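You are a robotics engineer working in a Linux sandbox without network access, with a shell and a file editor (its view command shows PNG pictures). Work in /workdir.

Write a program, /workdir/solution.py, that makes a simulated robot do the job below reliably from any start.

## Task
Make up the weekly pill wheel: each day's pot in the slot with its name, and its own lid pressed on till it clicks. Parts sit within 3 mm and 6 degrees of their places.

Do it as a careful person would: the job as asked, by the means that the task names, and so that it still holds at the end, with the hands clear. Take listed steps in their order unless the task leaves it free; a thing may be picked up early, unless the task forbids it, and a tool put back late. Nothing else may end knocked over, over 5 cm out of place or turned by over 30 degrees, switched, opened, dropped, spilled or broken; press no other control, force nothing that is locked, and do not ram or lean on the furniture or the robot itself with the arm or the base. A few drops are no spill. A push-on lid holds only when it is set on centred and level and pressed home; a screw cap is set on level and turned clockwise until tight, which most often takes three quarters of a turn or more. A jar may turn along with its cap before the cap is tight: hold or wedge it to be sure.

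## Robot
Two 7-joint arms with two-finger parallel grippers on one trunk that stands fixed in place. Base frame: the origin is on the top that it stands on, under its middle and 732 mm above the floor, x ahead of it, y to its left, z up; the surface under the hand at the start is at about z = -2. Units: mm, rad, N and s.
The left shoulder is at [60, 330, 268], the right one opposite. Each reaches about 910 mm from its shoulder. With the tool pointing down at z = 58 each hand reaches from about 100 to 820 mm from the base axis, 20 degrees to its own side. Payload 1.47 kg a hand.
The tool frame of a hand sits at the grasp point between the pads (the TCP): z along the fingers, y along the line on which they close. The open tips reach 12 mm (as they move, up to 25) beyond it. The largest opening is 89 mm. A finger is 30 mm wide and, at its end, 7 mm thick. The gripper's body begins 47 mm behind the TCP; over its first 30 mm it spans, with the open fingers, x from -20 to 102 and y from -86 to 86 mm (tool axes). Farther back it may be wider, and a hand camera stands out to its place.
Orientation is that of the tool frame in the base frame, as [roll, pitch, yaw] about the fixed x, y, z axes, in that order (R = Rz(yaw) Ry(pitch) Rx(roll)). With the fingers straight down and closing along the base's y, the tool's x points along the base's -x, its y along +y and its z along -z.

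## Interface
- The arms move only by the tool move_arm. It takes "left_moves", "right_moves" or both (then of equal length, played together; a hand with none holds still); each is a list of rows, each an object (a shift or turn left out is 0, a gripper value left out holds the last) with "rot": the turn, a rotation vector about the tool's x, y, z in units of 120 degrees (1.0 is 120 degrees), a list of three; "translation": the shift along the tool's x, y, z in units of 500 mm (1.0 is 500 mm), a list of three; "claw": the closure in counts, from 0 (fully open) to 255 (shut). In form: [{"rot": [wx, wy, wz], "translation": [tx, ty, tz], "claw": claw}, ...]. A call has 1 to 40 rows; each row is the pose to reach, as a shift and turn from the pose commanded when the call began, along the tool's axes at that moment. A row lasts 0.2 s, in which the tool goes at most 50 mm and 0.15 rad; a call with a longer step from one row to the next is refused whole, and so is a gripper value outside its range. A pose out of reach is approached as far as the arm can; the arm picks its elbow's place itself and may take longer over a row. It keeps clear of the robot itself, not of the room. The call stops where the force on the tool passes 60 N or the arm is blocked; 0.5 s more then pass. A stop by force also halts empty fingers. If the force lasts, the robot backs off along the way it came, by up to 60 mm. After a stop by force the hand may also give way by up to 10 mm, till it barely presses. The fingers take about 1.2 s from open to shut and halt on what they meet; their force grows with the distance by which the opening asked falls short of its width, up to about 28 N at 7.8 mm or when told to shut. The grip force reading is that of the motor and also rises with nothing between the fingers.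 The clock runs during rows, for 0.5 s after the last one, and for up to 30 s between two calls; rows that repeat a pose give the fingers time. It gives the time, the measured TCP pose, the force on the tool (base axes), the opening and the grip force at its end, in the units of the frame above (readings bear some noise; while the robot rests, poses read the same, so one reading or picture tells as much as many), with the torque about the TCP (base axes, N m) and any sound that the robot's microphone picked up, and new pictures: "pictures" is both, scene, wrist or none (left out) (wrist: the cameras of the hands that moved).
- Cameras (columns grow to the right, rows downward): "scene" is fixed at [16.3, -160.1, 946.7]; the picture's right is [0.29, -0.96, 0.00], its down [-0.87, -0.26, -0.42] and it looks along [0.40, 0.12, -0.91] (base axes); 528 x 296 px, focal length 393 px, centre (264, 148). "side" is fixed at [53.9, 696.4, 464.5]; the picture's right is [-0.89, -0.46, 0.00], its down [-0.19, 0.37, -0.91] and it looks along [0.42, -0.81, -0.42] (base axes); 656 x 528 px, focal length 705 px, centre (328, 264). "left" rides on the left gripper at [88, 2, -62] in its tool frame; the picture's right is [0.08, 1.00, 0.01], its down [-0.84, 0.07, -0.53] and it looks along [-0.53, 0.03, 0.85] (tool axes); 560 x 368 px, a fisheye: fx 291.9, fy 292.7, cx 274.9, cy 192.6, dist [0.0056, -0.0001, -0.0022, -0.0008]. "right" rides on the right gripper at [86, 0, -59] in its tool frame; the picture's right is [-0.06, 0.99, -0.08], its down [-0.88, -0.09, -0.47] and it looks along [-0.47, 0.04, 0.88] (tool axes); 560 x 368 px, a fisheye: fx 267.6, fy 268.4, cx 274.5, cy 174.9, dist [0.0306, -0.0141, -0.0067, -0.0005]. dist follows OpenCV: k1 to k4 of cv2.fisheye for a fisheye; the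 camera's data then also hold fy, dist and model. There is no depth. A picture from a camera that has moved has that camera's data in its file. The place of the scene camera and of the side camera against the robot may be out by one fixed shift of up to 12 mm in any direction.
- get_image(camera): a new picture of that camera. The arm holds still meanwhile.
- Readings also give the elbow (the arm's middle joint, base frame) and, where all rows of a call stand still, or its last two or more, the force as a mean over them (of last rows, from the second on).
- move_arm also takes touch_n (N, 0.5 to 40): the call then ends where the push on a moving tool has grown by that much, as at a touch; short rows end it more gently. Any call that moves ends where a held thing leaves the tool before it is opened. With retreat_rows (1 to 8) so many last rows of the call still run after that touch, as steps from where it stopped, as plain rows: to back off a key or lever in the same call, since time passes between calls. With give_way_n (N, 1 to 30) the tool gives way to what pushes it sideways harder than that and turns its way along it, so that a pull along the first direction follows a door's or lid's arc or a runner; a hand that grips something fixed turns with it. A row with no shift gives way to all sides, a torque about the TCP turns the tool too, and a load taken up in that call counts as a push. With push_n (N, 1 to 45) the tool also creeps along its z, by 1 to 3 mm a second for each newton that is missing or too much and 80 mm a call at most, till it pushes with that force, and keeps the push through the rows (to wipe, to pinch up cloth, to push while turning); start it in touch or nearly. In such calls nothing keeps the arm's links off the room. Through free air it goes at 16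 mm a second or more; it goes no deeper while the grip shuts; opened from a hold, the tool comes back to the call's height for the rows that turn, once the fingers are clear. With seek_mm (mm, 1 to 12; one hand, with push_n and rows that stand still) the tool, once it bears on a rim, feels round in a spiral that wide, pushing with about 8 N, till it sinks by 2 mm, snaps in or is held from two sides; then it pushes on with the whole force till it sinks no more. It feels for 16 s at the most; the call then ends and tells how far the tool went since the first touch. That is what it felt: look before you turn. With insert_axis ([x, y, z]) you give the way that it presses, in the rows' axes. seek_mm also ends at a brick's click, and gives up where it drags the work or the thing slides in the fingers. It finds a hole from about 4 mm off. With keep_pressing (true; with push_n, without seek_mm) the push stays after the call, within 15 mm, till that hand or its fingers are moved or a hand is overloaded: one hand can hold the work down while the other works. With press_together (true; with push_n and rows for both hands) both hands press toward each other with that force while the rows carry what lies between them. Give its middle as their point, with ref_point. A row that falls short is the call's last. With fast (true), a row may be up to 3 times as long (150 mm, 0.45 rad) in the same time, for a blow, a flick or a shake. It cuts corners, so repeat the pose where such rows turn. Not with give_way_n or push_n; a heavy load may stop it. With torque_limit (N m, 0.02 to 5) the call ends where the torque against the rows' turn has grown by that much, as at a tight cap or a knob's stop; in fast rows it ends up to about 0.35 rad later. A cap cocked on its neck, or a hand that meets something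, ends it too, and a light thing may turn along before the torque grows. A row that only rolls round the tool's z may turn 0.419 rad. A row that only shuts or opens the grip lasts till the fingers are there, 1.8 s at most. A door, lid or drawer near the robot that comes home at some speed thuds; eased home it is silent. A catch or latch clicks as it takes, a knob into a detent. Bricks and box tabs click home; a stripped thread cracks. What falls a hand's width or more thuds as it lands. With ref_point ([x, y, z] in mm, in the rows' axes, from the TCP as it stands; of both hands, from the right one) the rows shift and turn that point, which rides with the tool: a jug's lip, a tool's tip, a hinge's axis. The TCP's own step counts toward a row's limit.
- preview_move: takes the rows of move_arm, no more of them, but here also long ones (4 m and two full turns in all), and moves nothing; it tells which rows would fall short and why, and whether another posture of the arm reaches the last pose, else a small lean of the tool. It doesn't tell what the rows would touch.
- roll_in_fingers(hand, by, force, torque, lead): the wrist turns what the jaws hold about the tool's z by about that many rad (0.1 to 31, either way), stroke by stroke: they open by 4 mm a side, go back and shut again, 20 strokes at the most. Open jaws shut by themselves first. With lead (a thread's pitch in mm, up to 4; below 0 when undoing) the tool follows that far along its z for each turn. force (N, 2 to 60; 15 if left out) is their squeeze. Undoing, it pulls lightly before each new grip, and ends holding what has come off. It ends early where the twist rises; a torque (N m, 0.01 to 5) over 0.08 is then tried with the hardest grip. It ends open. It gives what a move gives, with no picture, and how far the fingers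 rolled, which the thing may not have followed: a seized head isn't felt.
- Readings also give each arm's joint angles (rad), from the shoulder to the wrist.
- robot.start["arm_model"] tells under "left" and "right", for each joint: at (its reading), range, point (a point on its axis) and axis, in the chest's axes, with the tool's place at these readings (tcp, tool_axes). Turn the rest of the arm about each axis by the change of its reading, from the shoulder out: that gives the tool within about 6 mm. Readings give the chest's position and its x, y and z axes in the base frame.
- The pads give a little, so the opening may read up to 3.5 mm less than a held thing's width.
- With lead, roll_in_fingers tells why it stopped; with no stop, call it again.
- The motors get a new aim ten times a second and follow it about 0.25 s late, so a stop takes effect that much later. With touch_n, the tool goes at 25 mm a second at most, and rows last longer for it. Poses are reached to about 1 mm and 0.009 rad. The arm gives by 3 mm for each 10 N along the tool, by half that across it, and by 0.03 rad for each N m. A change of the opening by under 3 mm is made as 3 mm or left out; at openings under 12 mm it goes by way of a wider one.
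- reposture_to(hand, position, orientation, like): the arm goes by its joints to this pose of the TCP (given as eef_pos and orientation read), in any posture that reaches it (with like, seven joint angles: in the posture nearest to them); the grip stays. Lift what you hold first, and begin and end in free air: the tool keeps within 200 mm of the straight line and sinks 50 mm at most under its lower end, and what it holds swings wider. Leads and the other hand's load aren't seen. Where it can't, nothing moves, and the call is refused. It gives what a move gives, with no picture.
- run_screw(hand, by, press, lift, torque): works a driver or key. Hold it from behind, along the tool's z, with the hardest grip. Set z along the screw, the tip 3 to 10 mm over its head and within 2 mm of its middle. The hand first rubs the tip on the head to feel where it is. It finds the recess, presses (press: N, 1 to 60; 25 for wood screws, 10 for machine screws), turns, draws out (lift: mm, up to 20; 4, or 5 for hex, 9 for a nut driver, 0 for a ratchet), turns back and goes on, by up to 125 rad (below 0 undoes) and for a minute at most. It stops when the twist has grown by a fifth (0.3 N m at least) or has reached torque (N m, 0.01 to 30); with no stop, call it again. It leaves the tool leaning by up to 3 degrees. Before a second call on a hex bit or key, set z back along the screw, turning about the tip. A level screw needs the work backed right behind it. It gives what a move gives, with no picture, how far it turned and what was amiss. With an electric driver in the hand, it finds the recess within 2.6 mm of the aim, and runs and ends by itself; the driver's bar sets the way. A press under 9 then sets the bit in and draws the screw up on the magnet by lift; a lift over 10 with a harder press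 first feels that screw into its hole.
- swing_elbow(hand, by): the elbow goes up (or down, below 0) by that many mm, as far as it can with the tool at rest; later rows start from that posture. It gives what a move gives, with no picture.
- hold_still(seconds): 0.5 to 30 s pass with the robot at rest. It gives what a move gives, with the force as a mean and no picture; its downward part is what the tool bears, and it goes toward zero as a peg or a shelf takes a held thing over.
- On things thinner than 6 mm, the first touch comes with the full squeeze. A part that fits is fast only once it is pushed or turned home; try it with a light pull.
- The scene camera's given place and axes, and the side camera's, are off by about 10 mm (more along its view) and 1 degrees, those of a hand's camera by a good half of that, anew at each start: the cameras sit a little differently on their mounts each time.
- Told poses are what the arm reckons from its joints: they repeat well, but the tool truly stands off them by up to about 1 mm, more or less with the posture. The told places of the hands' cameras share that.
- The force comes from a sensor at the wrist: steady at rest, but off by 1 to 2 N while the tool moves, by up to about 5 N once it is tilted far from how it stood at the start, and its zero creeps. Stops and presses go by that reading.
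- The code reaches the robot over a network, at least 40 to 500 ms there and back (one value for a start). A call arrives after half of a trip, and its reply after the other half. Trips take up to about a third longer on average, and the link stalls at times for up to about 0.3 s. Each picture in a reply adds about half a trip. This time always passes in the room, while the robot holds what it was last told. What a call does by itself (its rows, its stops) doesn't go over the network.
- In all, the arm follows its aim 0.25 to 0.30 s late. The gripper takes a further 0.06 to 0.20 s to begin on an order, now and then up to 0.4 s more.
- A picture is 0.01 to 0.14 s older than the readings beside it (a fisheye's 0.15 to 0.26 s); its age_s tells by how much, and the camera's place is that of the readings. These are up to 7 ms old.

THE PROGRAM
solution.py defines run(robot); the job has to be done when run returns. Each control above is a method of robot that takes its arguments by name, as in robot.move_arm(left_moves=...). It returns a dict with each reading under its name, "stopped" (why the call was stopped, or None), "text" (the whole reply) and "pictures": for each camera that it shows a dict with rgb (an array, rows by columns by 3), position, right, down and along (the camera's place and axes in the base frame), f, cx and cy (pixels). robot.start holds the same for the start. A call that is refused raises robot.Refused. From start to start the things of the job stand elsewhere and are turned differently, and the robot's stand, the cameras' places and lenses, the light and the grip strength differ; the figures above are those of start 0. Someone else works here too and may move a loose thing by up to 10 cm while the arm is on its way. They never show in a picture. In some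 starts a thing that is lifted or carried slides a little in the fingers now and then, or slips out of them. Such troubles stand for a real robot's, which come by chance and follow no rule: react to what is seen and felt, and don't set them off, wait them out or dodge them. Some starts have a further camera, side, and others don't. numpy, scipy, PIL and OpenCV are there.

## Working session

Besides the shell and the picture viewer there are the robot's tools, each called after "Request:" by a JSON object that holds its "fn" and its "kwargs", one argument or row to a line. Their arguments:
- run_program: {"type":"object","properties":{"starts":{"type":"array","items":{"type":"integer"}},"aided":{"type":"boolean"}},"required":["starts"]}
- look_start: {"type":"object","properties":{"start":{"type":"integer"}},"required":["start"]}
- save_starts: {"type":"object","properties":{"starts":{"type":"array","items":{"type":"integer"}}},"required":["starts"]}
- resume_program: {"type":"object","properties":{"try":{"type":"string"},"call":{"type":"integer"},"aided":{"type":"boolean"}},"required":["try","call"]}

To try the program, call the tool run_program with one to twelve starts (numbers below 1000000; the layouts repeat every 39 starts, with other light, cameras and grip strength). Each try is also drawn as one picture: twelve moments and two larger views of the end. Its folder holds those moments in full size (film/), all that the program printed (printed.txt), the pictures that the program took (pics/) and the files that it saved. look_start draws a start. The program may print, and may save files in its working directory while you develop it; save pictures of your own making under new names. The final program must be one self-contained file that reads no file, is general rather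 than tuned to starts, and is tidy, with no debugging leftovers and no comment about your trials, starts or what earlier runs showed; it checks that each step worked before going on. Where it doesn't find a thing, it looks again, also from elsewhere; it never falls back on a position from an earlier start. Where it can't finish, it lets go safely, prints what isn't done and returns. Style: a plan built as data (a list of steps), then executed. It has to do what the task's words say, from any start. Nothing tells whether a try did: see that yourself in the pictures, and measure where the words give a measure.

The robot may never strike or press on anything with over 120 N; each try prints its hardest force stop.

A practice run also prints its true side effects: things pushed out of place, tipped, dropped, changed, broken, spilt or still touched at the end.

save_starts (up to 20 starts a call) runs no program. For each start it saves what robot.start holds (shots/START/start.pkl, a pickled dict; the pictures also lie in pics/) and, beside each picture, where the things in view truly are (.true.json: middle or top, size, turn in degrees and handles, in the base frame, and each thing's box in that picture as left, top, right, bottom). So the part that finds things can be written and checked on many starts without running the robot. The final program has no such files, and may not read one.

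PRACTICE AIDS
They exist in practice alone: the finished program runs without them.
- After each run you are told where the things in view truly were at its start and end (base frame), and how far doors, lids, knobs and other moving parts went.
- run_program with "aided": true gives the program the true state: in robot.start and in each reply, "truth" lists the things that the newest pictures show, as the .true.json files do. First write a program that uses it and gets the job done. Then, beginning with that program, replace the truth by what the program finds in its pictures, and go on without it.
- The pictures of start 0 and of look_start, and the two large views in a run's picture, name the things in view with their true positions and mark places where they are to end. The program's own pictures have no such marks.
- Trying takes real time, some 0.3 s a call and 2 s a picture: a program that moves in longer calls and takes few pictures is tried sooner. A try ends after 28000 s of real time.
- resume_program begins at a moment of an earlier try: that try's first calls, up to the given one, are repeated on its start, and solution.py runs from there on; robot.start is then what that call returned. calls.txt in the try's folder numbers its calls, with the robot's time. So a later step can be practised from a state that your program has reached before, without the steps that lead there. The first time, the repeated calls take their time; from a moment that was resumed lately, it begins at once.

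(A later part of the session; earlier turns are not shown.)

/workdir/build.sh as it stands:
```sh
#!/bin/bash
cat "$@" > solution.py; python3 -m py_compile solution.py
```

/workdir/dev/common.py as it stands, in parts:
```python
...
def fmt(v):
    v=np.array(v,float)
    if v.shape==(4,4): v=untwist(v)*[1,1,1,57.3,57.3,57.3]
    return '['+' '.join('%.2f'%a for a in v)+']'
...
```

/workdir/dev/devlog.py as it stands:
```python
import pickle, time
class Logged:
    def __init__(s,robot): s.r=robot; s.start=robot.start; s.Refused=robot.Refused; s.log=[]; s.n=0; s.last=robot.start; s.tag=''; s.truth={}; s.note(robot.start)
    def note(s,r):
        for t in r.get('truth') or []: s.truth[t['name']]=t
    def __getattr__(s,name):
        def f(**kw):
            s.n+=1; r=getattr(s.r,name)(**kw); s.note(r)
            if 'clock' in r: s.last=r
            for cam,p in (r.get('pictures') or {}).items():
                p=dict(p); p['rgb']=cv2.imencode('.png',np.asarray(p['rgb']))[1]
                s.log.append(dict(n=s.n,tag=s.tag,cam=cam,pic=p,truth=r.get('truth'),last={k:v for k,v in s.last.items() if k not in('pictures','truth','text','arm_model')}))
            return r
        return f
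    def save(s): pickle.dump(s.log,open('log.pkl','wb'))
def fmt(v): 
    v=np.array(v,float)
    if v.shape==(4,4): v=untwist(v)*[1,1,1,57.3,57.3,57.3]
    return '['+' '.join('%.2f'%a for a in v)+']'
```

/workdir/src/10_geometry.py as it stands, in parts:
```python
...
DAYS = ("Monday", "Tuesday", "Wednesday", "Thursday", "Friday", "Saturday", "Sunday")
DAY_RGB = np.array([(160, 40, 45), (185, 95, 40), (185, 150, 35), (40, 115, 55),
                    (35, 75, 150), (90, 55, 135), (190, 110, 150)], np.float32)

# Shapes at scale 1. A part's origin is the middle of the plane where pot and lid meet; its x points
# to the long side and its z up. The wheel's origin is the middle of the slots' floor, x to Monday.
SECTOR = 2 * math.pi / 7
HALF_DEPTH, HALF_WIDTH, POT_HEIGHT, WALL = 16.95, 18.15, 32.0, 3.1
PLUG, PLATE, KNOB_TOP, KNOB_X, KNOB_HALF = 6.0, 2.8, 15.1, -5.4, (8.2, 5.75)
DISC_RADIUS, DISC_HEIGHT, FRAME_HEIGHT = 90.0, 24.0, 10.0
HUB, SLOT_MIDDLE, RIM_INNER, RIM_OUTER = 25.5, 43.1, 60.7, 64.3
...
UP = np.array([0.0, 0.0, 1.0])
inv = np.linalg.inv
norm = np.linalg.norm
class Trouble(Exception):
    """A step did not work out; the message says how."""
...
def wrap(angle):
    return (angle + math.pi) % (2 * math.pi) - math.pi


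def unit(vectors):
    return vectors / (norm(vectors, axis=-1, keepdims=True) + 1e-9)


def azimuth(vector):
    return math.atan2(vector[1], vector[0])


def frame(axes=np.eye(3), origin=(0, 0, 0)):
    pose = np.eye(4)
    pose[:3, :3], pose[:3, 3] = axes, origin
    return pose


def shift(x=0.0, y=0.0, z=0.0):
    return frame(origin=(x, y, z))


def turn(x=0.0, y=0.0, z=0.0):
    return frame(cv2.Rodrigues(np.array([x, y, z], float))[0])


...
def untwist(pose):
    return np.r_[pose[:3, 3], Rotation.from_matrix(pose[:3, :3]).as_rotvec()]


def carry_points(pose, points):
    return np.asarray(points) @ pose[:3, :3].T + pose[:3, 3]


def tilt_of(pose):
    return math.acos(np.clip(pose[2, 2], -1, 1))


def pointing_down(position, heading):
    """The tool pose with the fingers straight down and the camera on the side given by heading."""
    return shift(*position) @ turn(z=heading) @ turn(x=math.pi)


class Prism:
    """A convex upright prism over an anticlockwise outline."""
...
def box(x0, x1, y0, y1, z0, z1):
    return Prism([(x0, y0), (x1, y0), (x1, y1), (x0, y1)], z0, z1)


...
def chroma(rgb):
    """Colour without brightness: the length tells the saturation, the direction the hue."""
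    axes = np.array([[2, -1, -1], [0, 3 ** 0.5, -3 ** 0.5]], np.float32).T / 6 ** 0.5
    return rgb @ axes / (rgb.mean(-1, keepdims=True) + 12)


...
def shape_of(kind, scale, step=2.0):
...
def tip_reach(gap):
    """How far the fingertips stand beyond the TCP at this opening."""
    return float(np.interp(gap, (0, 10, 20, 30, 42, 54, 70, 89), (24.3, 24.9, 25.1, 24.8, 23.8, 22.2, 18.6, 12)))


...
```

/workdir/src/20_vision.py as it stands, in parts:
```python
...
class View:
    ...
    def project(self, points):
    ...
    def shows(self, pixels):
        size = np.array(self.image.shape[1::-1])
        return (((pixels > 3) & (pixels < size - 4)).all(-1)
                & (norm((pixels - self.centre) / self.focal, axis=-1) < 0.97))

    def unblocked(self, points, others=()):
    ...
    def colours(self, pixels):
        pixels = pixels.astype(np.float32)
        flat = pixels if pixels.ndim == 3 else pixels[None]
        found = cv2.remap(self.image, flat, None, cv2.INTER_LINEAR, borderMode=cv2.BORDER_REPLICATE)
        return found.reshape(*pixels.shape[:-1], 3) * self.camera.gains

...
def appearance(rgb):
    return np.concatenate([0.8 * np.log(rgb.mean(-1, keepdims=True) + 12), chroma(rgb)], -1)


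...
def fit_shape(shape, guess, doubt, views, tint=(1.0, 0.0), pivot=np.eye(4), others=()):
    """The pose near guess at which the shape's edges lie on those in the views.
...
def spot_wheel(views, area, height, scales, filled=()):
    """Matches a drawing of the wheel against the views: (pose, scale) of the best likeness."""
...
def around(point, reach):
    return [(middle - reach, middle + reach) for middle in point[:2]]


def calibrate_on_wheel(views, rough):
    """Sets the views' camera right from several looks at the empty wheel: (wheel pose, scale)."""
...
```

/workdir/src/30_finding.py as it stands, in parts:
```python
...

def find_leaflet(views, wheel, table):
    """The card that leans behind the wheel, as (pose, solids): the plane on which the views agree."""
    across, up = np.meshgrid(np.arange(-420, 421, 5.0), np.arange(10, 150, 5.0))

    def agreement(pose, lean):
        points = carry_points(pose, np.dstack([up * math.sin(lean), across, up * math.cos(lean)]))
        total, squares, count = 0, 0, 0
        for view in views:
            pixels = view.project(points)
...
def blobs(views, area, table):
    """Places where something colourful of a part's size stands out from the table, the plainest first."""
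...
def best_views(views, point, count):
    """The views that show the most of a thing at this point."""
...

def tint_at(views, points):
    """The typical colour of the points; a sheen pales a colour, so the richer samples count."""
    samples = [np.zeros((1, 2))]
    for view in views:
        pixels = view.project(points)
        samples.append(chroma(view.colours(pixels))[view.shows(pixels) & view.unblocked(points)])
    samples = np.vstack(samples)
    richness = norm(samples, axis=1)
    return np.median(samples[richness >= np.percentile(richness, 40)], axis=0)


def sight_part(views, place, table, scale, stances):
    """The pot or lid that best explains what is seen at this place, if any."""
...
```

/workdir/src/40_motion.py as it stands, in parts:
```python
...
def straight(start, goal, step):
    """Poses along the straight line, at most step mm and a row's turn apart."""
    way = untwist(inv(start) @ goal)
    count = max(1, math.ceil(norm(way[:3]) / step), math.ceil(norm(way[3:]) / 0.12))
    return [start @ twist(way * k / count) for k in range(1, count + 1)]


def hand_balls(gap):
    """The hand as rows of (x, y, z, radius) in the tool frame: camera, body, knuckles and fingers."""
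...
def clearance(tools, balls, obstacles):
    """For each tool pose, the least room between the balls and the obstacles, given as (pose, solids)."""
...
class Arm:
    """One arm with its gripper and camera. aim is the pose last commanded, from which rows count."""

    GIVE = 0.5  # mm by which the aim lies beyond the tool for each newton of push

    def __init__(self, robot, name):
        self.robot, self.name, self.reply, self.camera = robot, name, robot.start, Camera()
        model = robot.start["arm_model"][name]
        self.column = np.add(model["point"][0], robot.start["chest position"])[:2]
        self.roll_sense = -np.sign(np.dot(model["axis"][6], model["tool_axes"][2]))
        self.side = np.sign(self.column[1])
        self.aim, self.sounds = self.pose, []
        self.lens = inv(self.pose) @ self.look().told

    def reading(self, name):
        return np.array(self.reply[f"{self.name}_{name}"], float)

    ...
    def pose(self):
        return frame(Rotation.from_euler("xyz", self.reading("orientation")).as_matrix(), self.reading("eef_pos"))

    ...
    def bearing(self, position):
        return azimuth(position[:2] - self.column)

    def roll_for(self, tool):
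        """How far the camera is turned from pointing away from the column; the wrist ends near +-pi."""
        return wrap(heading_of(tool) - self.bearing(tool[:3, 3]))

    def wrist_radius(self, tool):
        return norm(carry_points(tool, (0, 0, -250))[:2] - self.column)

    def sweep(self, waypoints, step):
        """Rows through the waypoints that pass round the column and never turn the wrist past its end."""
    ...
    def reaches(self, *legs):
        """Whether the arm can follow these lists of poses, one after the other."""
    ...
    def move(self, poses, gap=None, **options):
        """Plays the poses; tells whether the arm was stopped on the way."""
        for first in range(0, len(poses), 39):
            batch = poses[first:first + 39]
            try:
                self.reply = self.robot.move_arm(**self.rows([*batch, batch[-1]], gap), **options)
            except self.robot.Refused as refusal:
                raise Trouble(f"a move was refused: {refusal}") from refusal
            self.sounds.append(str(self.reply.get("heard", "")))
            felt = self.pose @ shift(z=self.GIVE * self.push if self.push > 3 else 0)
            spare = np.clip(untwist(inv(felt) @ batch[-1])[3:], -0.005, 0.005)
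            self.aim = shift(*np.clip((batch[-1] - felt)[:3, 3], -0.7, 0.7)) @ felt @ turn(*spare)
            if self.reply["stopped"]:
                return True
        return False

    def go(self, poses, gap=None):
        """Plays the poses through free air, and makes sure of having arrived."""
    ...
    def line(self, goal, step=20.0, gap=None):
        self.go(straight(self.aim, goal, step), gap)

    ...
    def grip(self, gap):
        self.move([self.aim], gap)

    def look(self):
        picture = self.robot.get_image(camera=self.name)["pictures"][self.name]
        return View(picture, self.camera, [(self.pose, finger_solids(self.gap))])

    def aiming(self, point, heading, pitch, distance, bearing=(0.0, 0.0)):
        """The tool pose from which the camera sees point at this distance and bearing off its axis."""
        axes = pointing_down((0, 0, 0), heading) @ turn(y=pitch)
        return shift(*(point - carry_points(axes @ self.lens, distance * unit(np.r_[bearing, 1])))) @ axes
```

```bash
cd /workdir && python3 - <<'E'
s=open('src/10_geometry.py').read()
a=s.index('DAY_RGB ='); b=s.index('\n\n# Shapes at')
s=s[:a]+'''DAY_RGB = np.array([(145, 53, 50), (170, 98, 50), (173, 146, 48), (50, 110, 62),
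                    (46, 78, 136), (94, 62, 124), (186, 117, 147)], np.float32)'''+s[b:]
s=s.replace('''def pointing_down(''','''def levelled(pose):
    return shift(*pose[:3, 3]) @ turn(z=azimuth(pose[:, 0]))


def pointing_down(''')
open('src/10_geometry.py','w').write(s)
s=open('src/40_motion.py').read()
s=s.replace('GIVE = 0.5','GIVE = 0.3')
s=s.replace('self.lens = inv(self.pose) @ self.look().told','self.lens = inv(self.pose) @ self.look().told\n        self.calibrated = self.parked = False')
s=s.replace('''            batch = poses[first:first + 39]
''','''            batch, self.parked = poses[first:first + 39], False
''')
open('src/40_motion.py','w').write(s)
E
cat > src/50_bench.py <<'E'
# --------------------------------------------------------------------------------- what lies where

@dataclass(eq=False)
class Part:
    """A pot or lid. pose is where it lies loose (None if unknown); home means seated or clicked on."""
    kind: str
    day: int
    tint: np.ndarray
    pose: np.ndarray = None
    home: bool = False
    plainness: float = 0.6
    tried: list = field(default_factory=list)

    def __str__(self):
        return f"the {DAYS[self.day]} {self.kind}"


def tint_misfit(first, second):
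    return (wrap(azimuth(first) - azimuth(second)) / 0.14) ** 2 + (math.log(norm(first) / norm(second) + 1e-3) / 0.3) ** 2


class Bench:
    """The robot's picture of the table."""

    def __init__(self, columns):
        self.parts = {(kind, day): Part(kind, day, chroma(DAY_RGB[day])) for kind in ("pot", "lid") for day in range(7)}
        self.wheel, self.scale, self.views = None, 1.0, []
        self.fixtures = [(shift(*place), [self.drum(55, -20, 400)]) for place in ((0, 0), *columns)]

    @staticmethod
    def drum(radius, bottom, top):
        return Prism([(radius * math.cos(a), radius * math.sin(a)) for a in np.arange(14) * SECTOR / 2], bottom, top)

    @property
    def table(self):
        return self.wheel[2, 3] - DISC_HEIGHT * self.scale

    def shape(self, kind):
        return shape_of(kind, self.scale)

    def seat(self, day):
        """Where the day's pot, and likewise its lid, belongs."""
        return self.wheel @ turn(z=-day * SECTOR) @ shift(SLOT_MIDDLE * self.scale, 0, POT_HEIGHT * self.scale)

    def others(self, *skipped):
        return [(self.seat(part.day) if part.home else part.pose, self.shape(part.kind).solids)
                for part in self.parts.values() if part not in skipped and (part.home or part.pose is not None)]

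    def obstacles(self, *skipped):
        if self.wheel is None:
            return self.fixtures
        wheel = [self.drum(DISC_RADIUS * self.scale, -50, 0), self.drum(72 * self.scale, 0, FRAME_HEIGHT * self.scale)]
        table = shift(z=self.table), [box(-2000, 2000, -2000, 2000, -500, 0)]
        return [*self.fixtures, (self.wheel, wheel), table, *self.others(*skipped)]

    def is_open(self, place):
        """Whether a loose part could lie on the table here."""
        return (norm(place[:2] - self.wheel[:2, 3]) > (DISC_RADIUS + 5) * self.scale
                and clearance([shift(*place)], np.zeros((1, 4)), self.fixtures)[0] > 0)

    def fit(self, part, guess, doubt, views, pivot=np.eye(4), others=None):
        """Fits the part's shape near guess; what has another day's colour gets no support."""
        shape, others = self.shape(part.kind), self.others(part) if others is None else others
        near = [(pose, solids) for pose, solids in others if 10 < norm(pose[:3, 3] - guess[:3, 3]) < 120]
        fit = fit_shape(shape, guess, doubt, views, part.tint, pivot, near)
        if abs(wrap(azimuth(tint_at(views, carry_points(fit.pose, shape.skin), near)) - azimuth(part.tint))) > 0.6:
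            fit.support = 0.0
        return fit

    def find_parts(self, views, area, tumbled=False):
        """Notes where the loose parts in this area lie."""
        sightings = []
        for place in [place for place in blobs(views, area, self.table) if self.is_open(place)][:40]:
            if not any(seen.support > 0.45 and norm(seen.pose[:2, 3] - place[:2]) < 22 for seen in sightings):
                seen = sight_part(views, place, self.table, self.scale, UPRIGHT)
                if tumbled and (seen is None or seen.support < 0.55):
                    seen = sight_part(views, place, self.table, self.scale, STANCES)
                if seen is not None and seen.support > 0.36:
                    sightings.append(seen)
        sightings = [seen for seen in sightings if not any(
            other.support > seen.support and norm((other.pose - seen.pose)[:2, 3]) < 26 for other in sightings)]
        parts = [part for part in self.parts.values() if not part.home]
        costs = np.full((len(parts), len(sightings) + len(parts)), 22.0)
        for (row, part), (column, seen) in itertools.product(enumerate(parts), enumerate(sightings)):
            doubt = 100 * max(0.0, 0.48 - seen.support) + 100 * (seen.kind != part.kind)
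            costs[row, column] = tint_misfit(seen.tint, part.tint) + doubt
        for row, column in zip(*linear_sum_assignment(costs)):
            if column < len(sightings):
                part, seen = parts[row], sightings[column]
                if part.pose is None or seen.support > min(0.45, part.plainness):
                    part.pose, part.plainness = seen.pose, seen.support
                    part.tint = seen.tint if seen.support > 0.45 else part.tint

    def track_wheel(self, view, held=()):
        """Updates the wheel's pose from this view, also if it has been moved; tells how far it went."""
        def fit_at(guess, doubt):
            contents = [(guess @ inv(self.wheel) @ self.seat(part.day), self.shape(part.kind).solids)
                        for part in self.parts.values() if part.home]
            return fit_shape(self.shape("wheel"), guess, doubt, [view], others=[*contents, *held])

        fit = fit_at(self.wheel, (2, 2, 0.6, 0.002, 0.002, 0.025))
        if fit.support < 0.55:
            filled = tuple(day for day in range(7) if self.parts["pot", day].home)
            guess, _ = spot_wheel([view], around(self.wheel[:3, 3], 240), self.wheel[2, 3], [self.scale], filled)
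            fit = max(fit, fit_at(guess, (4, 4, 0.6, 0.002, 0.002, 0.05)), key=lambda fit: fit.support)
        if fit.support < 0.42 or fit.count < 40:
            raise Trouble("the wheel is not where it was")
        moved = norm((fit.pose - self.wheel)[:2] @ (60, 0, 0, 1))
        self.wheel = levelled(fit.pose)
        return moved

    def free_spots(self, part):
        """Places near the wheel where the part can be set down, the barest and roomiest first."""
        spots, patch = [], np.array([*itertools.product(range(-28, 29, 4), range(-28, 29, 4), (0,))])
        obstacles = [entry for entry in self.obstacles(part) if entry[1][0].bottom > -100]
        for radius, angle in itertools.product((150, 185, 220), np.arange(24) * math.pi / 12):
            spot = np.r_[self.wheel[:2, 3] + radius * np.array([math.cos(angle), math.sin(angle)]), self.table]
            room = clearance([shift(*spot)], np.array([(0, 0, 12, 0)]), obstacles)[0]
            if spot[0] > 120 and room > 42:
                looks = [appearance(view.colours(view.project(spot + patch))) for view in best_views(self.views, spot, 3)]
                spots.append((np.median([norm(look.std(0)) for look in looks] or [1]) - min(room, 80) / 400, *spot))
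        return [np.array(spot[1:]) for spot in sorted(spots)]


E
cat > src/60_job.py <<'E'
# ----------------------------------------------------------------------------------------- the job

LOOKOUTS = ((170, 480, 0.1), (400, 480, 0.5), (420, 280, 0.5), (420, 80, 0.5), (190, 130, 0.1))
FAR_LOOKOUTS = ((280, 300, 0.2), (60, 560, 0.2), (300, 650, 0.5), (560, 420, 0.8), (560, 160, 0.8), (300, 0, 0.4),
                (400, -220, 0.5), (200, -130, 0.3))
CALIBRATION_LOOKS = ((-1, 0, 300, 0.3), (-1, 0.55, 170, 0), (-1, 0, 165, 0), (1, 0, 165, 0), (1, 0.55, 170, 0), (1, 0, 300, 0.3))
STANDOFF, FREE_STEP, LOADED_STEP = 80.0, 45.0, 30.0


@dataclass
class Grasp:
    """A way to take a part: local is the tool in the part's frame, hold the squeezed part in the tool's."""
    name: tuple
    local: np.ndarray
    hold: np.ndarray
    width: float
    gap: float
    depth: float
    cost: float
    exact: bool


@lru_cache(maxsize=None)
def grasps_for(kind, scale):
    """A pot is taken by its long wall, which leaves its neighbours room, or round its body; a lid by its knob."""
    leans = [*itertools.product((0, -0.15, 0.15, -0.3, 0.3), (0, -0.15, 0.15, -0.3, 0.3, -0.45, 0.45, -0.6, 0.6))]
    if kind == "pot":
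        grips = [("wall", (HALF_DEPTH - WALL / 2, 0), math.pi / 2, WALL, 3.4, 15, [(0, 0)]),
                 ("body", (0, 0), math.pi / 2, 2 * HALF_DEPTH, 14, 22, leans)]
    else:
        grips = [(name, (KNOB_X, KNOB_TOP), heading, 2 * half, 7, KNOB_TOP - PLATE - 1.5, leans)
                 for name, heading, half in (("sides", 0, KNOB_HALF[1]), ("ends", math.pi / 2, KNOB_HALF[0]))]
    grasps = []
    for (name, (x, top), heading, width, spare, depth, ways), flip in itertools.product(grips, (0, 1)):
        for across, along in ways:
            gap, middle = width * scale + spare + depth * abs(across), shift(x * scale, 0, (top - depth / 3) * scale)
            square = middle @ pointing_down((0, 0, 0), heading + flip * math.pi) @ turn(y=along)
            axes = square @ turn(x=across)
            lowest = carry_points(axes, hand_balls(gap)[:, :3])[:, 2].min()
            advance = shift(z=((top - depth) * scale - lowest) / axes[2, 2])
            grasps.append(Grasp((name, flip, across, along), axes @ advance, inv(square @ advance), width * scale, gap,
                                depth * scale, 20 * abs(across) + 8 * abs(along), name != "body" and across == along == 0))
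    return grasps


@dataclass
class Load:
    """What an arm holds; hold is the part's pose in the tool frame."""
    arm: Arm
    part: Part
    grasp: Grasp
    hold: np.ndarray


class Job:
    def __init__(self, robot):
        self.arms = [Arm(robot, "right"), Arm(robot, "left")]
        self.bench = Bench([arm.column for arm in self.arms])
        self.load = None

    # Getting about

    def routes(self, arm, start, goal, gap, load=None):
        """Ways from start to goal that keep the hand and its load clear of things, the shortest first."""
        balls, obstacles = hand_balls(gap), self.bench.obstacles(load and load.part)
        if load:
            corners = carry_points(load.hold, self.bench.shape(load.part.kind).corners)
            balls = np.vstack([balls, np.c_[corners, np.zeros(len(corners))]])

        def drawn_back(tool, limit, rise):
            out = np.r_[min(tool[0, 3], limit), tool[1, 3]] - arm.column
            return frame(tool[:3, :3], (*(arm.column + unit(out) * np.clip(norm(out), 240, 580)), tool[2, 3] + rise))

        needed, tight = min(14, *clearance([start, goal], balls, obstacles)) - 3, []
        for limit, rise in ((None, 0), (900, 20), (400, 20), (320, 20), (900, 70), (400, 70), (260, 70), (400, 200)):
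            vias = [drawn_back(tool, limit, rise) for tool in (start, goal)] if limit else []
            room = clearance(arm.sweep([start, *vias, goal], 15), balls, obstacles).min()
            path = arm.sweep([start, *vias, goal], LOADED_STEP if load else FREE_STEP)
            if room >= needed:
                yield path
            elif room > min(needed, 3):
                tight.append(path)
        yield from tight

    def travel(self, arm, goal, gap=None):
        load = self.load if self.load and self.load.arm is arm else None
        for path in itertools.islice(self.routes(arm, arm.aim, goal, max(arm.gap, gap or 0), load), 4):
            if arm.reaches(path):
                return arm.go(path, gap)
        raise Trouble(f"the {arm.name} arm has no clear way to its goal")

    def park(self, arm):
        if not arm.parked:
            self.travel(arm, pointing_down((250, arm.side * 520, 320), arm.side * 0.6), 0)
            arm.parked = True

    def make_way_for(self, arm):
        for other in self.arms:
            if other is not arm:
                self.park(other)

    def look_from(self, arm, tools):
        """The views from those of the tool poses that can be reached."""
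        self.make_way_for(arm)
        views = []
        for tool in tools:
            try:
                self.travel(arm, tool, None if self.load else 0)
            except Trouble:
                continue
            views.append(arm.look())
        return views

    def look_out(self, arm, lookouts):
        return self.look_from(arm, [arm.aiming(np.array([x, y * arm.side, 0]), 0, pitch, 310) for x, y, pitch in lookouts])

    def nearest_arm(self, point):
        return min((arm for arm in self.arms if arm.calibrated), key=lambda arm: norm(point[:2] - arm.column))

    def look_over(self, arm, point, distance=260):
        """Two views of the point from different sides."""
        pitch = np.interp(norm(point[:2] - arm.column), (150, 400, 650), (0, 0.45, 0.8))
        views = []
        for side in (-1, 1):
            for more in (0, 0.35):
                tool = arm.aiming(point, arm.bearing(point) + 0.4 * side, pitch + more, distance, (0.3 * side, -0.1))
                found = self.look_from(arm, [tool])
                views += found
                if found:
                    break
        return views

    # Finding things

    def find_wheel(self):
        for arm in self.arms:
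            if self.bench.wheel is None and arm.pose[2, 3] < 310:
                arm.line(frame(arm.aim[:3, :3], (*arm.aim[:2, 3], 320)), FREE_STEP)
        lookouts = FAR_LOOKOUTS[:3] + LOOKOUTS if self.bench.views else LOOKOUTS
        views = self.bench.views = [view for arm in self.arms for view in self.look_out(arm, lookouts)]
        if not views:
            raise Trouble("the table could not be looked over")
        self.bench.wheel, self.bench.scale = spot_wheel(views, ((0, 680), (-450, 550)), 20, (0.9, 1.0, 1.1))
        nearest, farthest = sorted(self.arms, key=lambda arm: norm(self.bench.wheel[:2, 3] - arm.column))
        self.calibrate(nearest)
        try:
            self.calibrate(farthest)
        except Trouble as trouble:
            print(f"Working with the {nearest.name} arm alone: {trouble}")
            self.bench.views = [view for view in self.bench.views if view.camera is nearest.camera]
        self.bench.fixtures.append(find_leaflet(self.bench.views, self.bench.wheel, self.bench.table))

    def calibrate(self, arm, tries=3):
        bench, centre = self.bench, self.bench.wheel[:3, 3]
        out = np.r_[centre[:2] - arm.column, 0]
        lean = np.interp(norm(out), (150, 300, 520, 750), (0.4, 0, 0, -0.6)) * unit(np.cross(UP, out))
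        tools = [shift(*centre) @ turn(*lean)
                 @ arm.aiming(np.zeros(3), azimuth(out) + side * arm.side * math.pi / 2, pitch, distance, (off, -off))
                 for side, pitch, distance, off in CALIBRATION_LOOKS]
        views = self.look_from(arm, tools)
        if len(views) < 5:
            raise Trouble(f"the {arm.name} hand cannot look at the wheel from all sides")
        try:
            bench.wheel, scale = calibrate_on_wheel(views, bench.wheel)
        except Trouble:
            if tries == 1:
                raise
            bench.wheel, _ = spot_wheel(views[-1:], around(centre, 240), centre[2], (0.9, 1.0, 1.1))
            return self.calibrate(arm, tries - 1)
        bench.scale = (scale + bench.scale) / 2 if any(other.calibrated for other in self.arms) else scale
        bench.views += views
        arm.calibrated = True

    def find_parts(self):
        self.bench.find_parts(self.bench.views, TABLE_TOP)
        if any(part.pose is None for part in self.bench.parts.values()):
            for arm in reversed(self.arms):
                if arm.calibrated:
                    self.bench.views += self.look_out(arm, FAR_LOOKOUTS)
            self.bench.find_parts(self.bench.views, TABLE_TOP, tumbled=True)

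    def find_again(self, part, place):
        """Looks for a part that has gone: round the place where it was last, then all over the table."""
        part.pose = None
        if place is not None:
            place = np.r_[place[:2], self.bench.table]
            views = self.look_over(self.nearest_arm(place), place)
            if views:
                self.bench.find_parts(views, around(place, 160), tumbled=True)
        for lookouts, arm in itertools.product((LOOKOUTS, FAR_LOOKOUTS), self.arms):
            if part.pose is None and arm.calibrated:
                self.bench.find_parts(self.look_out(arm, lookouts), TABLE_TOP, tumbled=True)
        if part.pose is None:
            raise Trouble(f"{part} cannot be found")

    # Picking up

    def strain(self, arm, tool, gap, obstacles):
        """How awkward this pose and the way down to it are; infinite if they are out of the question."""
        radius, roll, balls = arm.wrist_radius(tool), abs(arm.roll_for(tool)), hand_balls(gap)
        if not 182 < radius < 700 or roll > 3.0:
            return math.inf
        tools = [tool @ shift(z=-back) for back in (0, 20, 45, STANDOFF)]
        fingers, body = (clearance(tools, balls[pick], obstacles).min() for pick in (balls[:, 3] == 0, balls[:, 3] > 0))
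        if fingers < 0.5 or body < 2:
            return math.inf
        camera_height = carry_points(tool, balls[0, :3])[2] - balls[0, 3] - self.bench.table
        return (0.4 * max(0, 4 - fingers) + 0.15 * max(0, 20 - body) + 0.05 * max(0, 75 - camera_height)
                + 3 * max(0, roll - 2.3) + 0.02 * max(0, radius - 580) + 0.04 * max(0, 205 - radius))

    def choose_grasp(self, part):
        """The easiest (arm, grasp, path to it, whether it also serves at the wheel) that is in reach."""
        bench, options = self.bench, []
        near = [entry for entry in bench.obstacles(part)]
        at_wheel = bench.obstacles(part, bench.parts["pot", part.day])
        for arm, grasp in itertools.product(self.arms, grasps_for(part.kind, bench.scale)):
            taking, leaving = part.pose @ grasp.local, bench.seat(part.day) @ inv(grasp.hold)
            cost = grasp.cost + self.strain(arm, taking, grasp.gap, near) if arm.calibrated else math.inf
            cost += 0.4 * arm.parked + 1.5 * part.tried.count((arm.name, grasp.name))
            if cost < math.inf:
                options.append((cost + 6, arm, grasp, False))
                if grasp.exact:
                    swing = abs(arm.roll_for(taking) - arm.roll_for(leaving))
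                    options.append((cost + self.strain(arm, leaving, grasp.gap, at_wheel) + 0.15 * swing, arm, grasp, True))
        for cost, arm, grasp, direct in sorted(options, key=lambda option: option[0])[:60]:
            if cost < math.inf:
                self.make_way_for(arm)
                taking, above = part.pose @ grasp.local, part.pose @ grasp.local @ shift(z=-STANDOFF)
                legs = [next(self.routes(arm, arm.aim, above, grasp.gap), None), [taking @ shift(z=2)], [above]]
                if direct:
                    load = Load(arm, part, grasp, grasp.hold)
                    legs += [next(self.routes(arm, above, self.over_seat(load), grasp.width, load), None),
                             [bench.seat(part.day) @ inv(grasp.hold)]]
                if None not in legs and arm.reaches(*legs):
                    return arm, grasp, legs[0], direct
        raise Trouble(f"{part} is out of reach")

    def sight(self, part, views, doubt):
        """Refines the pose of a loose part; tells whether it still lies about where it was."""
        fit = self.bench.fit(part, part.pose, doubt, views)
        if fit.support < min(0.45, 0.75 * part.plainness) or norm((fit.pose - part.pose)[:3, 3]) > 12:
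            return False
        part.pose = fit.pose
        return True

    def pick_up(self, part):
        """Takes the part; tells whether it can go to the wheel in this grasp."""
        if part.pose is None:
            self.find_again(part, None)
        arm, grasp, path, direct = self.choose_grasp(part)
        part.tried.append((arm.name, grasp.name))
        arm.go(path, grasp.gap)
        views = [arm.look()]
        there = self.sight(part, views, (2.5, 2.5, 1.5, 0.04, 0.04, 0.06))
        if there:
            arm.line(part.pose @ grasp.local @ shift(z=-grasp.depth - 14), 15)
            views.append(arm.look())
            there = self.sight(part, views[1:], (1, 1, 0.3, 0.01, 0.01, 0.02)) and self.sight(part, views, (1, 1, 1, 0.02, 0.02, 0.02))
        if not there:
            part.tried.pop()
            self.back_off(arm)
            self.find_again(part, part.pose[:3, 3])
            raise Trouble(f"{part} was not where it had been seen")
        taking = part.pose @ grasp.local
        entry = taking @ shift(z=-grasp.depth - 6)
        arm.move([*straight(arm.aim, entry, 4), entry, *straight(entry, taking, 4)], touch_n=4)
        short = -(inv(taking) @ arm.pose)[2, 3]
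        if short > 0.35 * grasp.depth:
            raise Trouble(f"the fingers did not get down round {part}")
        arm.grip(0)
        self.load = Load(arm, part, grasp, inv(arm.pose) @ taking @ grasp.hold)
        self.check_grip()
        arm.line(arm.aim @ shift(z=-STANDOFF), 16)
        self.check_grip()
        return direct

    def check_grip(self):
        if abs(self.load.arm.gap - self.load.grasp.width) > 1.2 + 0.15 * self.load.grasp.width:
            raise Trouble(f"{self.load.part} is not properly between the fingers")

    def look_at_load(self):
        """Takes a picture and measures how the part sits in the fingers, where it may have slid."""
        self.check_grip()
        load, view = self.load, self.load.arm.look()
        pivot = inv(load.hold) @ shift(z=tip_reach(load.grasp.width) - load.grasp.depth / 2)
        steady, slid = (self.bench.fit(load.part, load.arm.pose @ load.hold, doubt, [view], pivot, others=())
                        for doubt in ((0.7, 0.5, 0.5, 0.005, 0.01, 0.005), (4, 0.7, 4, 0.02, 0.15, 0.02)))
        fit = slid if slid.support > steady.support + 0.08 else steady
        if fit.support > 0.25:
            load.hold = inv(load.arm.pose) @ fit.pose
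        return view

    # Putting down

    def over_seat(self, load):
        height = (POT_HEIGHT if load.part.kind == "pot" else PLUG) * self.bench.scale + 14
        if any(part.home and part.kind == "lid" for part in self.bench.parts.values()) or load.part.kind == "lid":
            height += KNOB_TOP * self.bench.scale
        return shift(z=height) @ self.bench.seat(load.part.day) @ inv(load.hold)

    def line_up(self):
        """Looks at the load and the wheel: (the tool pose that seats the load, how far the wheel has gone)."""
        load, bench, view = self.load, self.bench, self.look_at_load()
        held = [(load.arm.pose @ load.hold, bench.shape(load.part.kind).solids)]
        moved = bench.track_wheel(view, held)
        seat = bench.seat(load.part.day)
        if load.part.kind == "lid":
            pot = bench.parts["pot", load.part.day]
            fit = bench.fit(pot, seat, (0.6, 0.6, 0.2, 0.002, 0.002, 0.015), [view],
                            others=[*held, *bench.others(pot, load.part)])
            seat = levelled(fit.pose) if fit.support > 0.35 else seat
        return seat @ inv(load.hold), moved

    def bring_to_seat(self):
        """Brings the load to just above its seat; gives the tool pose that seats it."""
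        load, arm = self.load, self.load.arm
        for _ in range(4):
            self.travel(arm, self.over_seat(load))
            goal, moved = self.line_up()
            if moved > 6:
                continue
            entry = shift(z=(FRAME_HEIGHT if load.part.kind == "pot" else PLUG) * self.bench.scale + 5)
            above = frame(goal[:3, :3], (*goal[:2, 3], max(arm.aim[2, 3], goal[2, 3] + 25)))
            if arm.move([*straight(arm.aim, above, 5), *straight(above, entry @ goal, 5)], touch_n=6):
                raise Trouble(f"{load.part} met something on its way down")
            goal, moved = self.line_up()
            if moved < 4:
                return goal
            self.back_off(arm)
        raise Trouble("the wheel does not keep still")

    def lower(self, goal, forces, enough):
        """Feels down to goal, going on after a touch; gives the height that is left."""
        arm = self.load.arm
        above = frame(goal[:3, :3], (*goal[:2, 3], arm.aim[2, 3]))
        start = [*straight(arm.aim, above, 3), above]
        for force in forces:
            arm.move([*start, *straight(start[-1], shift(z=-1.5) @ goal, 2)], touch_n=force)
            left, start = (arm.pose - goal)[2, 3], [arm.aim]
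            if left < enough:
                break
        return left

    def let_go(self):
        arm, part = self.load.arm, self.load.part
        part.pose = arm.pose @ self.load.hold
        arm.grip(self.load.grasp.gap)
        self.load = None
        self.back_off(arm)

    def back_off(self, arm):
        """Draws the hand back along its fingers until it is above everything on the table."""
        rise = (self.bench.table + (150 if self.load else 135) - arm.pose[2, 3]) / max(0.5, -arm.pose[2, 2])
        if rise > 5:
            arm.line(arm.pose @ shift(z=-rise), 14)

    def set_aside(self):
        """Sets the load down on the table, where it is easy to take again."""
        load, arm, bench = self.load, self.load.arm, self.bench
        self.look_at_load()
        options, obstacles = [], bench.obstacles(load.part)
        foot = -bench.shape(load.part.kind).corners[:, 2].min()
        taker = self.nearest_arm(bench.wheel[:3, 3])
        for (rank, spot), yaw in itertools.product(enumerate(bench.free_spots(load.part)), np.arange(-4, 4) * math.pi / 4):
            tool = shift(*spot + foot * UP) @ turn(z=azimuth(bench.seat(load.part.day)[:, 0]) + yaw) @ inv(load.hold)
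            if 240 < norm(spot[:2] - taker.column) < 600:
                cost = self.strain(arm, shift(z=3) @ tool, load.grasp.gap, obstacles)
                options.append((cost + 0.2 * rank + 0.2 * abs(yaw) + norm((tool - arm.pose)[:2, 3]) / 300, tool))
        for cost, tool in sorted(options, key=lambda option: option[0])[:15]:
            path = next(self.routes(arm, arm.aim, shift(z=65) @ tool, arm.gap, load), None)
            if cost < math.inf and path and arm.reaches(path, [tool]):
                arm.go(path)
                self.check_grip()
                low = shift(z=12) @ tool
                arm.move([*straight(arm.aim, low, 5), *straight(low, shift(z=-4) @ tool, 2)], touch_n=3)
                return self.let_go()
        raise Trouble(f"there is no room to set {load.part} down")

    def take(self, part):
        """Gets the part into a hand in a grasp that serves at the wheel."""
        for _ in range(4):
            if self.load is None and self.pick_up(part):
                return
            self.set_aside()
            part.tried.clear()
        raise Trouble(f"{part} cannot be taken in a way that serves at the wheel")

    def sits_home(self, arm, part):
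        view, bench = arm.look(), self.bench
        bench.track_wheel(view, [(bench.seat(part.day), bench.shape(part.kind).solids)])
        seat = bench.seat(part.day)
        fit = bench.fit(part, seat, (1.5, 1.5, 2, 0.04, 0.04, 0.04), [view])
        off = untwist(inv(seat) @ fit.pose)
        return fit.support > 0.28 and norm(off[:3]) < 3 and norm(off[3:]) < 0.1

    def seat_pot(self, day):
        pot = self.bench.parts["pot", day]
        self.take(pot)
        arm = self.load.arm
        if self.lower(self.bring_to_seat(), (4, 7, 10, 12), 1.8) > 2.8:
            raise Trouble(f"{pot} did not go down into its slot")
        self.let_go()
        pot.home = self.sits_home(arm, pot)
        if not pot.home:
            raise Trouble(f"{pot} does not sit in its slot")

    def click_lid(self, day):
        lid = self.bench.parts["lid", day]
        self.take(lid)
        arm, goal = self.load.arm, self.bring_to_seat()
        arm.sounds.clear()
        if self.lower(goal, (4, 7), 3.6) > 4.2:
            raise Trouble(f"{lid} did not go into the pot's mouth")
        for force in (12, 24, 36, 45, 45):
            if force == 12 or "snap" not in " ".join(arm.sounds):
                arm.move([arm.aim] * 5, push_n=force)
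        clicked = "snap" in " ".join(arm.sounds)
        arm.move(straight(arm.aim, arm.pose, 4))
        if not clicked:
            raise Trouble(f"{lid} did not click")
        self.let_go()
        lid.home = True
        if not self.sits_home(arm, lid):
            print(f"{lid} clicked, but does not look home")

    # Carrying out the plan

    def recover(self):
        """After trouble: lets go of what is not properly held, and raises the hands."""
        if self.load:
            try:
                self.check_grip()
            except Trouble:
                self.let_go()
        for arm in self.arms:
            if self.bench.wheel is not None:
                self.back_off(arm)

    def attempt(self, step):
        for _ in range(step.tries):
            try:
                try:
                    step.action(self, *step.details)
                    return True
                except Trouble as trouble:
                    print(f"{step.title}: {trouble}")
                    self.recover()
            except Trouble as trouble:
                print(f"{step.title}: {trouble}")
        return False

    def stand_clear(self):
        for arm in self.arms:
            self.park(arm)


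@dataclass
class Step:
    title: str
    action: callable
    details: tuple = ()
    needs: str = None
    tries: int = 5


PLAN = [
    Step("find the wheel", Job.find_wheel, tries=3),
    Step("find the pots and lids", Job.find_parts, needs="find the wheel"),
    *(Step(f"seat the {name} pot", Job.seat_pot, (day,), "find the wheel") for day, name in enumerate(DAYS)),
    *(Step(f"click the {name} lid on", Job.click_lid, (day,), f"seat the {name} pot") for day, name in enumerate(DAYS)),
    Step("take the hands clear", Job.stand_clear),
]


def run(robot):
    job, undone = Job(robot), []
    for step in PLAN:
        if step.needs in undone or not job.attempt(step):
            undone.append(step.title)
    print("Not done: " + "; ".join(undone) if undone else "The pill wheel is made up.")
E
python3 - <<'E'
s=open('/workdir/src/30_finding.py').read()
s=s.replace('def tint_at(views, points):','def tint_at(views, points, others=()):').replace('view.shows(pixels) & view.unblocked(points)])','view.shows(pixels) & view.unblocked(points, others)])')
s=s.replace('''def find_leaflet(''','''TABLE_TOP = ((-120, 750), (-650, 780))
UPRIGHT = {"pot": [np.eye(4)], "lid": [np.eye(4)]}
STANCES = {"pot": [np.eye(4), turn(x=math.pi), *(turn(y=math.pi / 2) @ turn(z=a) for a in (0, 2.02, -2.02, math.pi))],
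           "lid": [np.eye(4), turn(x=math.pi), turn(y=0.73) @ turn(x=math.pi)]}


def find_leaflet(''')
open('/workdir/src/30_finding.py','w').write(s)
E
cat > dev/trace.py <<'E'


_run=run
def run(robot):
    import builtins, traceback
    robot=Logged(robot); out=open('trace.txt','w'); t0=time.time()
    def say(*a): builtins.print(robot.n,'%.0f'%robot.last['clock'],*a,file=out,flush=True)
    def hook(cls,name,after=None,before=None):
        f=getattr(cls,name)
        def g(*a,**k):
            if before: before(*a,**k)
            r=f(*a,**k)
            if after: after(r,*a,**k)
            return r
        setattr(cls,name,g)
    def pr(*a): say('PRINT',*a); builtins.print(robot.n,*a)
    globals()['print']=pr
    def snap(job,tag):
        robot.tag=tag; b=job.bench
        robot.states[robot.n]=pickle.dumps(dict(tag=tag,wheel=b.wheel,scale=b.scale,fix=[(p,[(s.outline,s.bottom,s.top) for s in S]) for p,S in b.fixtures],parts={k:dict(vars(p)) for k,p in b.parts.items()},arms={a.name:(a.camera.mount,a.camera.gains,a.aim,a.calibrated,a.parked) for a in job.arms}))
    def step(job,s): say('=====',s.title,'real %.0f'%(time.time()-t0)); snap(job,s.title)
    hook(Job,'attempt',before=step)
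    hook(Job,'recover',lambda r,job,*a:snap(job,robot.tag))
    def moved(r,A,poses,gap=None,**k):
        m=untwist(inv(poses[-1])@A.pose)
        if k or r or A.sounds[-1] or len(poses)==1 or norm(m[:3])>2 or A.reading('elbow')[2]<230: say(' move',A.name[0],len(poses),k or '',fmt(m[:3]),'F',fmt(A.reading('force')),'gap',A.gap,A.sounds[-1],(A.reply['stopped'] or '')[11:100],'LOW ELBOW' if A.reading('elbow')[2]<230 else '')
    hook(Arm,'move',moved)
    hook(Arm,'reaches',lambda r,A,*l: r or say(' noreach',A.name[0],robot.text[:170]))
    hook(Bench,'fit',lambda r,b,part,guess,*a,**k: say(' fit',part,fmt(inv(guess)@r.pose),'%.2f'%r.support,r.count))
    hook(Bench,'track_wheel',lambda r,b,*a: say(' wheel %.1f'%r,fmt(b.wheel)))
    hook(Bench,'find_parts',lambda r,b,*a,**k: say(' found',' | '.join('%s%s %s %.2f'%(DAYS[p.day][:2],p.kind,None if p.pose is None else np.r_[p.pose[:3,3],57.3*tilt_of(p.pose)].round().astype(int),p.plainness) for p in b.parts.values() if not p.home)))
    hook(Job,'choose_grasp',lambda r,job,part: say(' grasp',r[0].name,r[1].name,r[3],fmt(part.pose[:3,3]),'tilt %.0f'%(57.3*tilt_of(part.pose))))
    hook(Job,'calibrate',lambda r,job,A,*a: say(' calib',A.name,fmt(A.camera.mount),job.bench.scale,fmt(job.bench.wheel)))
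    hook(Job,'lower',lambda r,*a: say(' left %.1f'%r))
    hook(Job,'set_aside',before=lambda job,*a:say(' set aside'))
    try: (resume if 'resume' in globals() else _run)(robot)
    except Exception: pr(traceback.format_exc())
    finally: robot.save()
E
python3 - <<'E'
s=open('/workdir/dev/devlog.py').read()
s=s.replace("s.truth={};","s.truth={}; s.states={};").replace("s.note(r)\n            if","s.note(r); s.text=r.get('text','')\n            if").replace("pickle.dump(s.log,open('log.pkl','wb'))","pickle.dump(s.log,open('log.pkl','wb')); pickle.dump(s.states,open('states.pkl','wb'))")
open('/workdir/dev/devlog.py','w').write(s)
E
cat > dbuild.sh <<'E'
#!/bin/bash
./build.sh src/*.py dev/devlog.py dev/trace.py "$@"
E
chmod +x dbuild.sh; ./dbuild.sh; sed -i 's/\[1-4\]\*/[1-9]*/' dev/common.py; df -h /workdir | tail -1
```

```text
/dev/vda        252G  1.9G   80G   3% /
```

Request:
{"fn": "run_program", "kwargs": {
  "starts": [78,79,94]
}}

```text
start 78: the program ran to its end; ended at 13 s after 35 calls; force stops 0; side effects: none; picture: runs/010_start78/film.png
truly, at the start (base frame, mm): pill wheel base middle [364.0, -32.0, 15.0], turned -81.0 degrees; monday pot middle [397.0, 291.0, 20.0], turned 90.0 degrees; tuesday pot middle [228.0, 106.0, 18.0], turned 13.0 degrees; wednesday pot middle [503.0, 254.0, 17.0], turned 76.0 degrees; thursday pot middle [464.0, 132.0, 20.0], turned -72.0 degrees; friday pot middle [151.0, 242.0, 14.0], turned 75.0 degrees; saturday pot middle [394.0, 153.0, 20.0], turned -79.0 degrees; sunday pot middle [333.0, 117.0, 20.0], turned -87.0 degrees; monday lid middle [336.0, -198.0, 15.0], turned -92.0 degrees; tuesday lid middle [348.0, -367.0, 9.0], turned 2.0 degrees; wednesday lid middle [254.0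, -158.0, 15.0], turned 24.0 degrees; thursday lid middle [487.0, -139.0, 12.0], turned -62.0 degrees; friday lid middle [325.0, -301.0, 15.0], turned 81.0 degrees; saturday lid middle [240.0, -360.0, 9.0], turned -127.0 degrees; sunday lid middle [448.0, -250.0, 15.0], turned -6.0 degrees; white pot board middle [363.0, 198.0, 1.0], turned -89.0 degrees
truly, at the end (base frame, mm): pill wheel base middle [364.0, -32.0, 15.0], turned -81.0 degrees; monday pot middle [397.0, 291.0, 20.0], turned 90.0 degrees; tuesday pot middle [228.0, 106.0, 18.0], turned 13.0 degrees; wednesday pot middle [503.0, 254.0, 17.0], turned 76.0 degrees; thursday pot middle [464.0, 132.0, 20.0], turned -72.0 degrees; friday pot middle [151.0, 242.0, 14.0], turned 75.0 degrees; saturday pot middle [394.0, 153.0, 20.0], turned -79.0 degrees; sunday pot middle [333.0, 117.0, 20.0], turned -87.0 degrees; monday lid middle [336.0, -198.0, 15.0], turned -92.0 degrees; tuesday lid middle [348.0, -367.0, 9.0], turned 2.0 degrees; wednesday lid middle [254.0, -158.0, 15.0], turned 24.0 degrees; thursday lid middle [487.0, -139.0, 12.0], turned -62.0 degrees; friday lid middle [325.0, -301.0, 15.0], turned 81.0 degrees; saturday lid middle [240.0, -360.0, 9.0], turned -127.0 degrees; sunday lid middle [448.0, -250.0, 15.0], turned -6.0 degrees; grey lid board middle [365.0, -245.0, 1.0], turned -93.0 degrees
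7 find the wheel: the left arm has no clear way to its goal
11 find the wheel: the left arm has no clear way to its goal
15 find the wheel: the left arm has no clear way to its goal
19 take the hands clear: the right arm has no clear way to its goal
23 take the hands clear: the right arm has no clear way to its goal
27 take the hands clear: the right arm has no clear way to its goal
31 take the hands clear: the right arm has no clear way to its goal
35 take the hands clear: the right arm has no clear way to its goal
35 Not done: find the wheel; find the pots and lids; seat the Monday pot; seat the Tuesday pot; seat the Wednesday pot; seat the Thursday pot; seat the Friday pot; seat the Saturday pot; seat the Sunday pot; click the Monday lid on; click the Tuesday lid on; click the Wednesday lid on; click the Thursday lid on; click the Friday lid on; click the Saturday lid on; click the Sunday lid on; take the hands clear

start 79: the program ran to its end; ended at 653 s after 413 calls; force stops 0; side effects: none; picture: runs/010_start79/film.png
truly, at the start (base frame, mm): pill wheel base middle [310.0, 56.0, 7.0], turned -109.0 degrees; monday pot middle [368.0, 305.0, 11.0], turned -86.0 degrees; tuesday pot middle [236.0, 224.0, 11.0], turned -85.0 degrees; wednesday pot middle [477.0, 352.0, 9.0], turned 29.0 degrees; thursday pot middle [416.0, 185.0, 11.0], turned -42.0 degrees; friday pot middle [217.0, 347.0, 11.0], turned -175.0 degrees; saturday pot middle [396.0, -119.0, 11.0], turned -129.0 degrees; sunday pot middle [300.0, 310.0, 11.0], turned -90.0 degrees; monday lid middle [249.0, -124.0, 7.0], turned -97.0 degrees; tuesday lid middle [333.0, -99.0, 7.0], turned -120.0 degrees; wednesday lid middle [153.0, -88.0, 5.0], turned 23.0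 degrees; thursday lid middle [344.0, -281.0, 7.0], turned -27.0 degrees; friday lid middle [264.0, -253.0, 7.0], turned -79.0 degrees; saturday lid middle [350.0, 183.0, 7.0], turned 17.0 degrees; sunday lid middle [156.0, -250.0, 7.0], turned -42.0 degrees; pill wheel leaflet middle [553.0, 5.0, 120.0], turned -98.0 degrees
truly, at the end (base frame, mm): pill wheel base middle [311.0, 55.0, 7.0], turned -109.0 degrees; monday pot middle [271.0, 68.0, 29.0], turned -109.0 degrees; tuesday pot middle [297.0, 95.0, 29.0], turned -160.0 degrees; wednesday pot middle [333.0, 91.0, 29.0], turned 148.0 degrees; thursday pot middle [352.0, 60.0, 29.0], turned 97.0 degrees; friday pot middle [341.0, 26.0, 29.0], turned 45.0 degrees; saturday pot middle [307.0, 13.0, 29.0], turned -6.0 degrees; sunday pot middle [275.0, 32.0, 29.0], turned -58.0 degrees; monday lid middle [271.0, 68.0, 50.0], turned -109.0 degrees; tuesday lid middle [297.0, 95.0, 50.0], turned -161.0 degrees; wednesday lid middle [333.0, 91.0, 50.0], turned 149.0 degrees; thursday lid middle [352.0, 60.0, 50.0], turned 97.0 degrees; friday lid middle [341.0, 26.0, 50.0], turned 46.0 degrees; saturday lid middle [307.0, 13.0, 50.0], turned -6.0 degrees; sunday lid middle [275.0, 32.0, 50.0], turned -58.0 degrees; carrying handle middle [323.0, -479.0, 18.0], turned -96.0 degrees
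89 Working with the left arm alone: the right hand cannot look at the wheel from all sides
277 click the Wednesday lid on: the Wednesday lid was not where it had been seen
413 The pill wheel is made up.

start 94: the program ran to its end; ended at 13 s after 34 calls; force stops 0; side effects: none; picture: runs/010_start94/film.png
truly, at the start (base frame, mm): pill wheel base middle [343.0, -3.0, 18.0], turned 90.0 degrees; monday pot middle [222.0, -333.0, 22.0], turned -28.0 degrees; tuesday pot middle [167.0, 205.0, 21.0], turned 110.0 degrees; wednesday pot middle [404.0, 276.0, 22.0], turned -89.0 degrees; thursday pot middle [376.0, 345.0, 19.0], turned 0.0 degrees; friday pot middle [393.0, -152.0, 22.0], turned 131.0 degrees; saturday pot middle [281.0, -189.0, 22.0], turned -89.0 degrees; sunday pot middle [269.0, 293.0, 22.0], turned -151.0 degrees; monday lid middle [319.0, 145.0, 17.0], turned 16.0 degrees; tuesday lid middle [394.0, -336.0, 17.0], turned 50.0 degrees; wednesday lid middle [183.0, -153.0, 17.0], turned -131.0 degrees; thursday lid middle [410.0, 143.0, 17.0], turned -5.0 degrees; friday lid middle [274.0, -301.0, 17.0], turned -74.0 degrees; saturday lid middle [150.0, -290.0, 11.0], turned -88.0 degrees; sunday lid middle [193.0, 315.0, 17.0], turned 136.0 degrees; pill wheel leaflet middle [567.0, -24.0, 123.0], turned -90.0 degrees
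truly, at the end (base frame, mm): pill wheel base middle [343.0, -3.0, 18.0], turned 90.0 degrees; monday pot middle [222.0, -333.0, 22.0], turned -28.0 degrees; tuesday pot middle [167.0, 205.0, 21.0], turned 110.0 degrees; wednesday pot middle [404.0, 276.0, 22.0], turned -89.0 degrees; thursday pot middle [376.0, 345.0, 19.0], turned 0.0 degrees; friday pot middle [393.0, -152.0, 22.0], turned 131.0 degrees; saturday pot middle [281.0, -189.0, 22.0], turned -89.0 degrees; sunday pot middle [269.0, 293.0, 22.0], turned -151.0 degrees; monday lid middle [319.0, 145.0, 17.0], turned 16.0 degrees; tuesday lid middle [394.0, -336.0, 17.0], turned 50.0 degrees; wednesday lid middle [183.0, -153.0, 17.0], turned -131.0 degrees; thursday lid middle [410.0, 143.0, 17.0], turned -5.0 degrees; friday lid middle [274.0, -301.0, 17.0], turned -74.0 degrees; saturday lid middle [150.0, -290.0, 11.0], turned -88.0 degrees; sunday lid middle [193.0, 315.0, 17.0], turned 136.0 degrees; pill wheel leaflet middle [567.0, -24.0, 123.0], turned -90.0 degrees
6 find the wheel: the left arm has no clear way to its goal
10 find the wheel: the left arm has no clear way to its goal
14 find the wheel: the left arm has no clear way to its goal
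18 take the hands clear: the right arm has no clear way to its goal
22 take the hands clear: the right arm has no clear way to its goal
26 take the hands clear: the right arm has no clear way to its goal
30 take the hands clear: the right arm has no clear way to its goal
34 take the hands clear: the right arm has no clear way to its goal
34 Not done: find the wheel; find the pots and lids; seat the Monday pot; seat the Tuesday pot; seat the Wednesday pot; seat the Thursday pot; seat the Friday pot; seat the Saturday pot; seat the Sunday pot; click the Monday lid on; click the Tuesday lid on; click the Wednesday lid on; click the Thursday lid on; click the Friday lid on; click the Saturday lid on; click the Sunday lid on; take the hands clear
```

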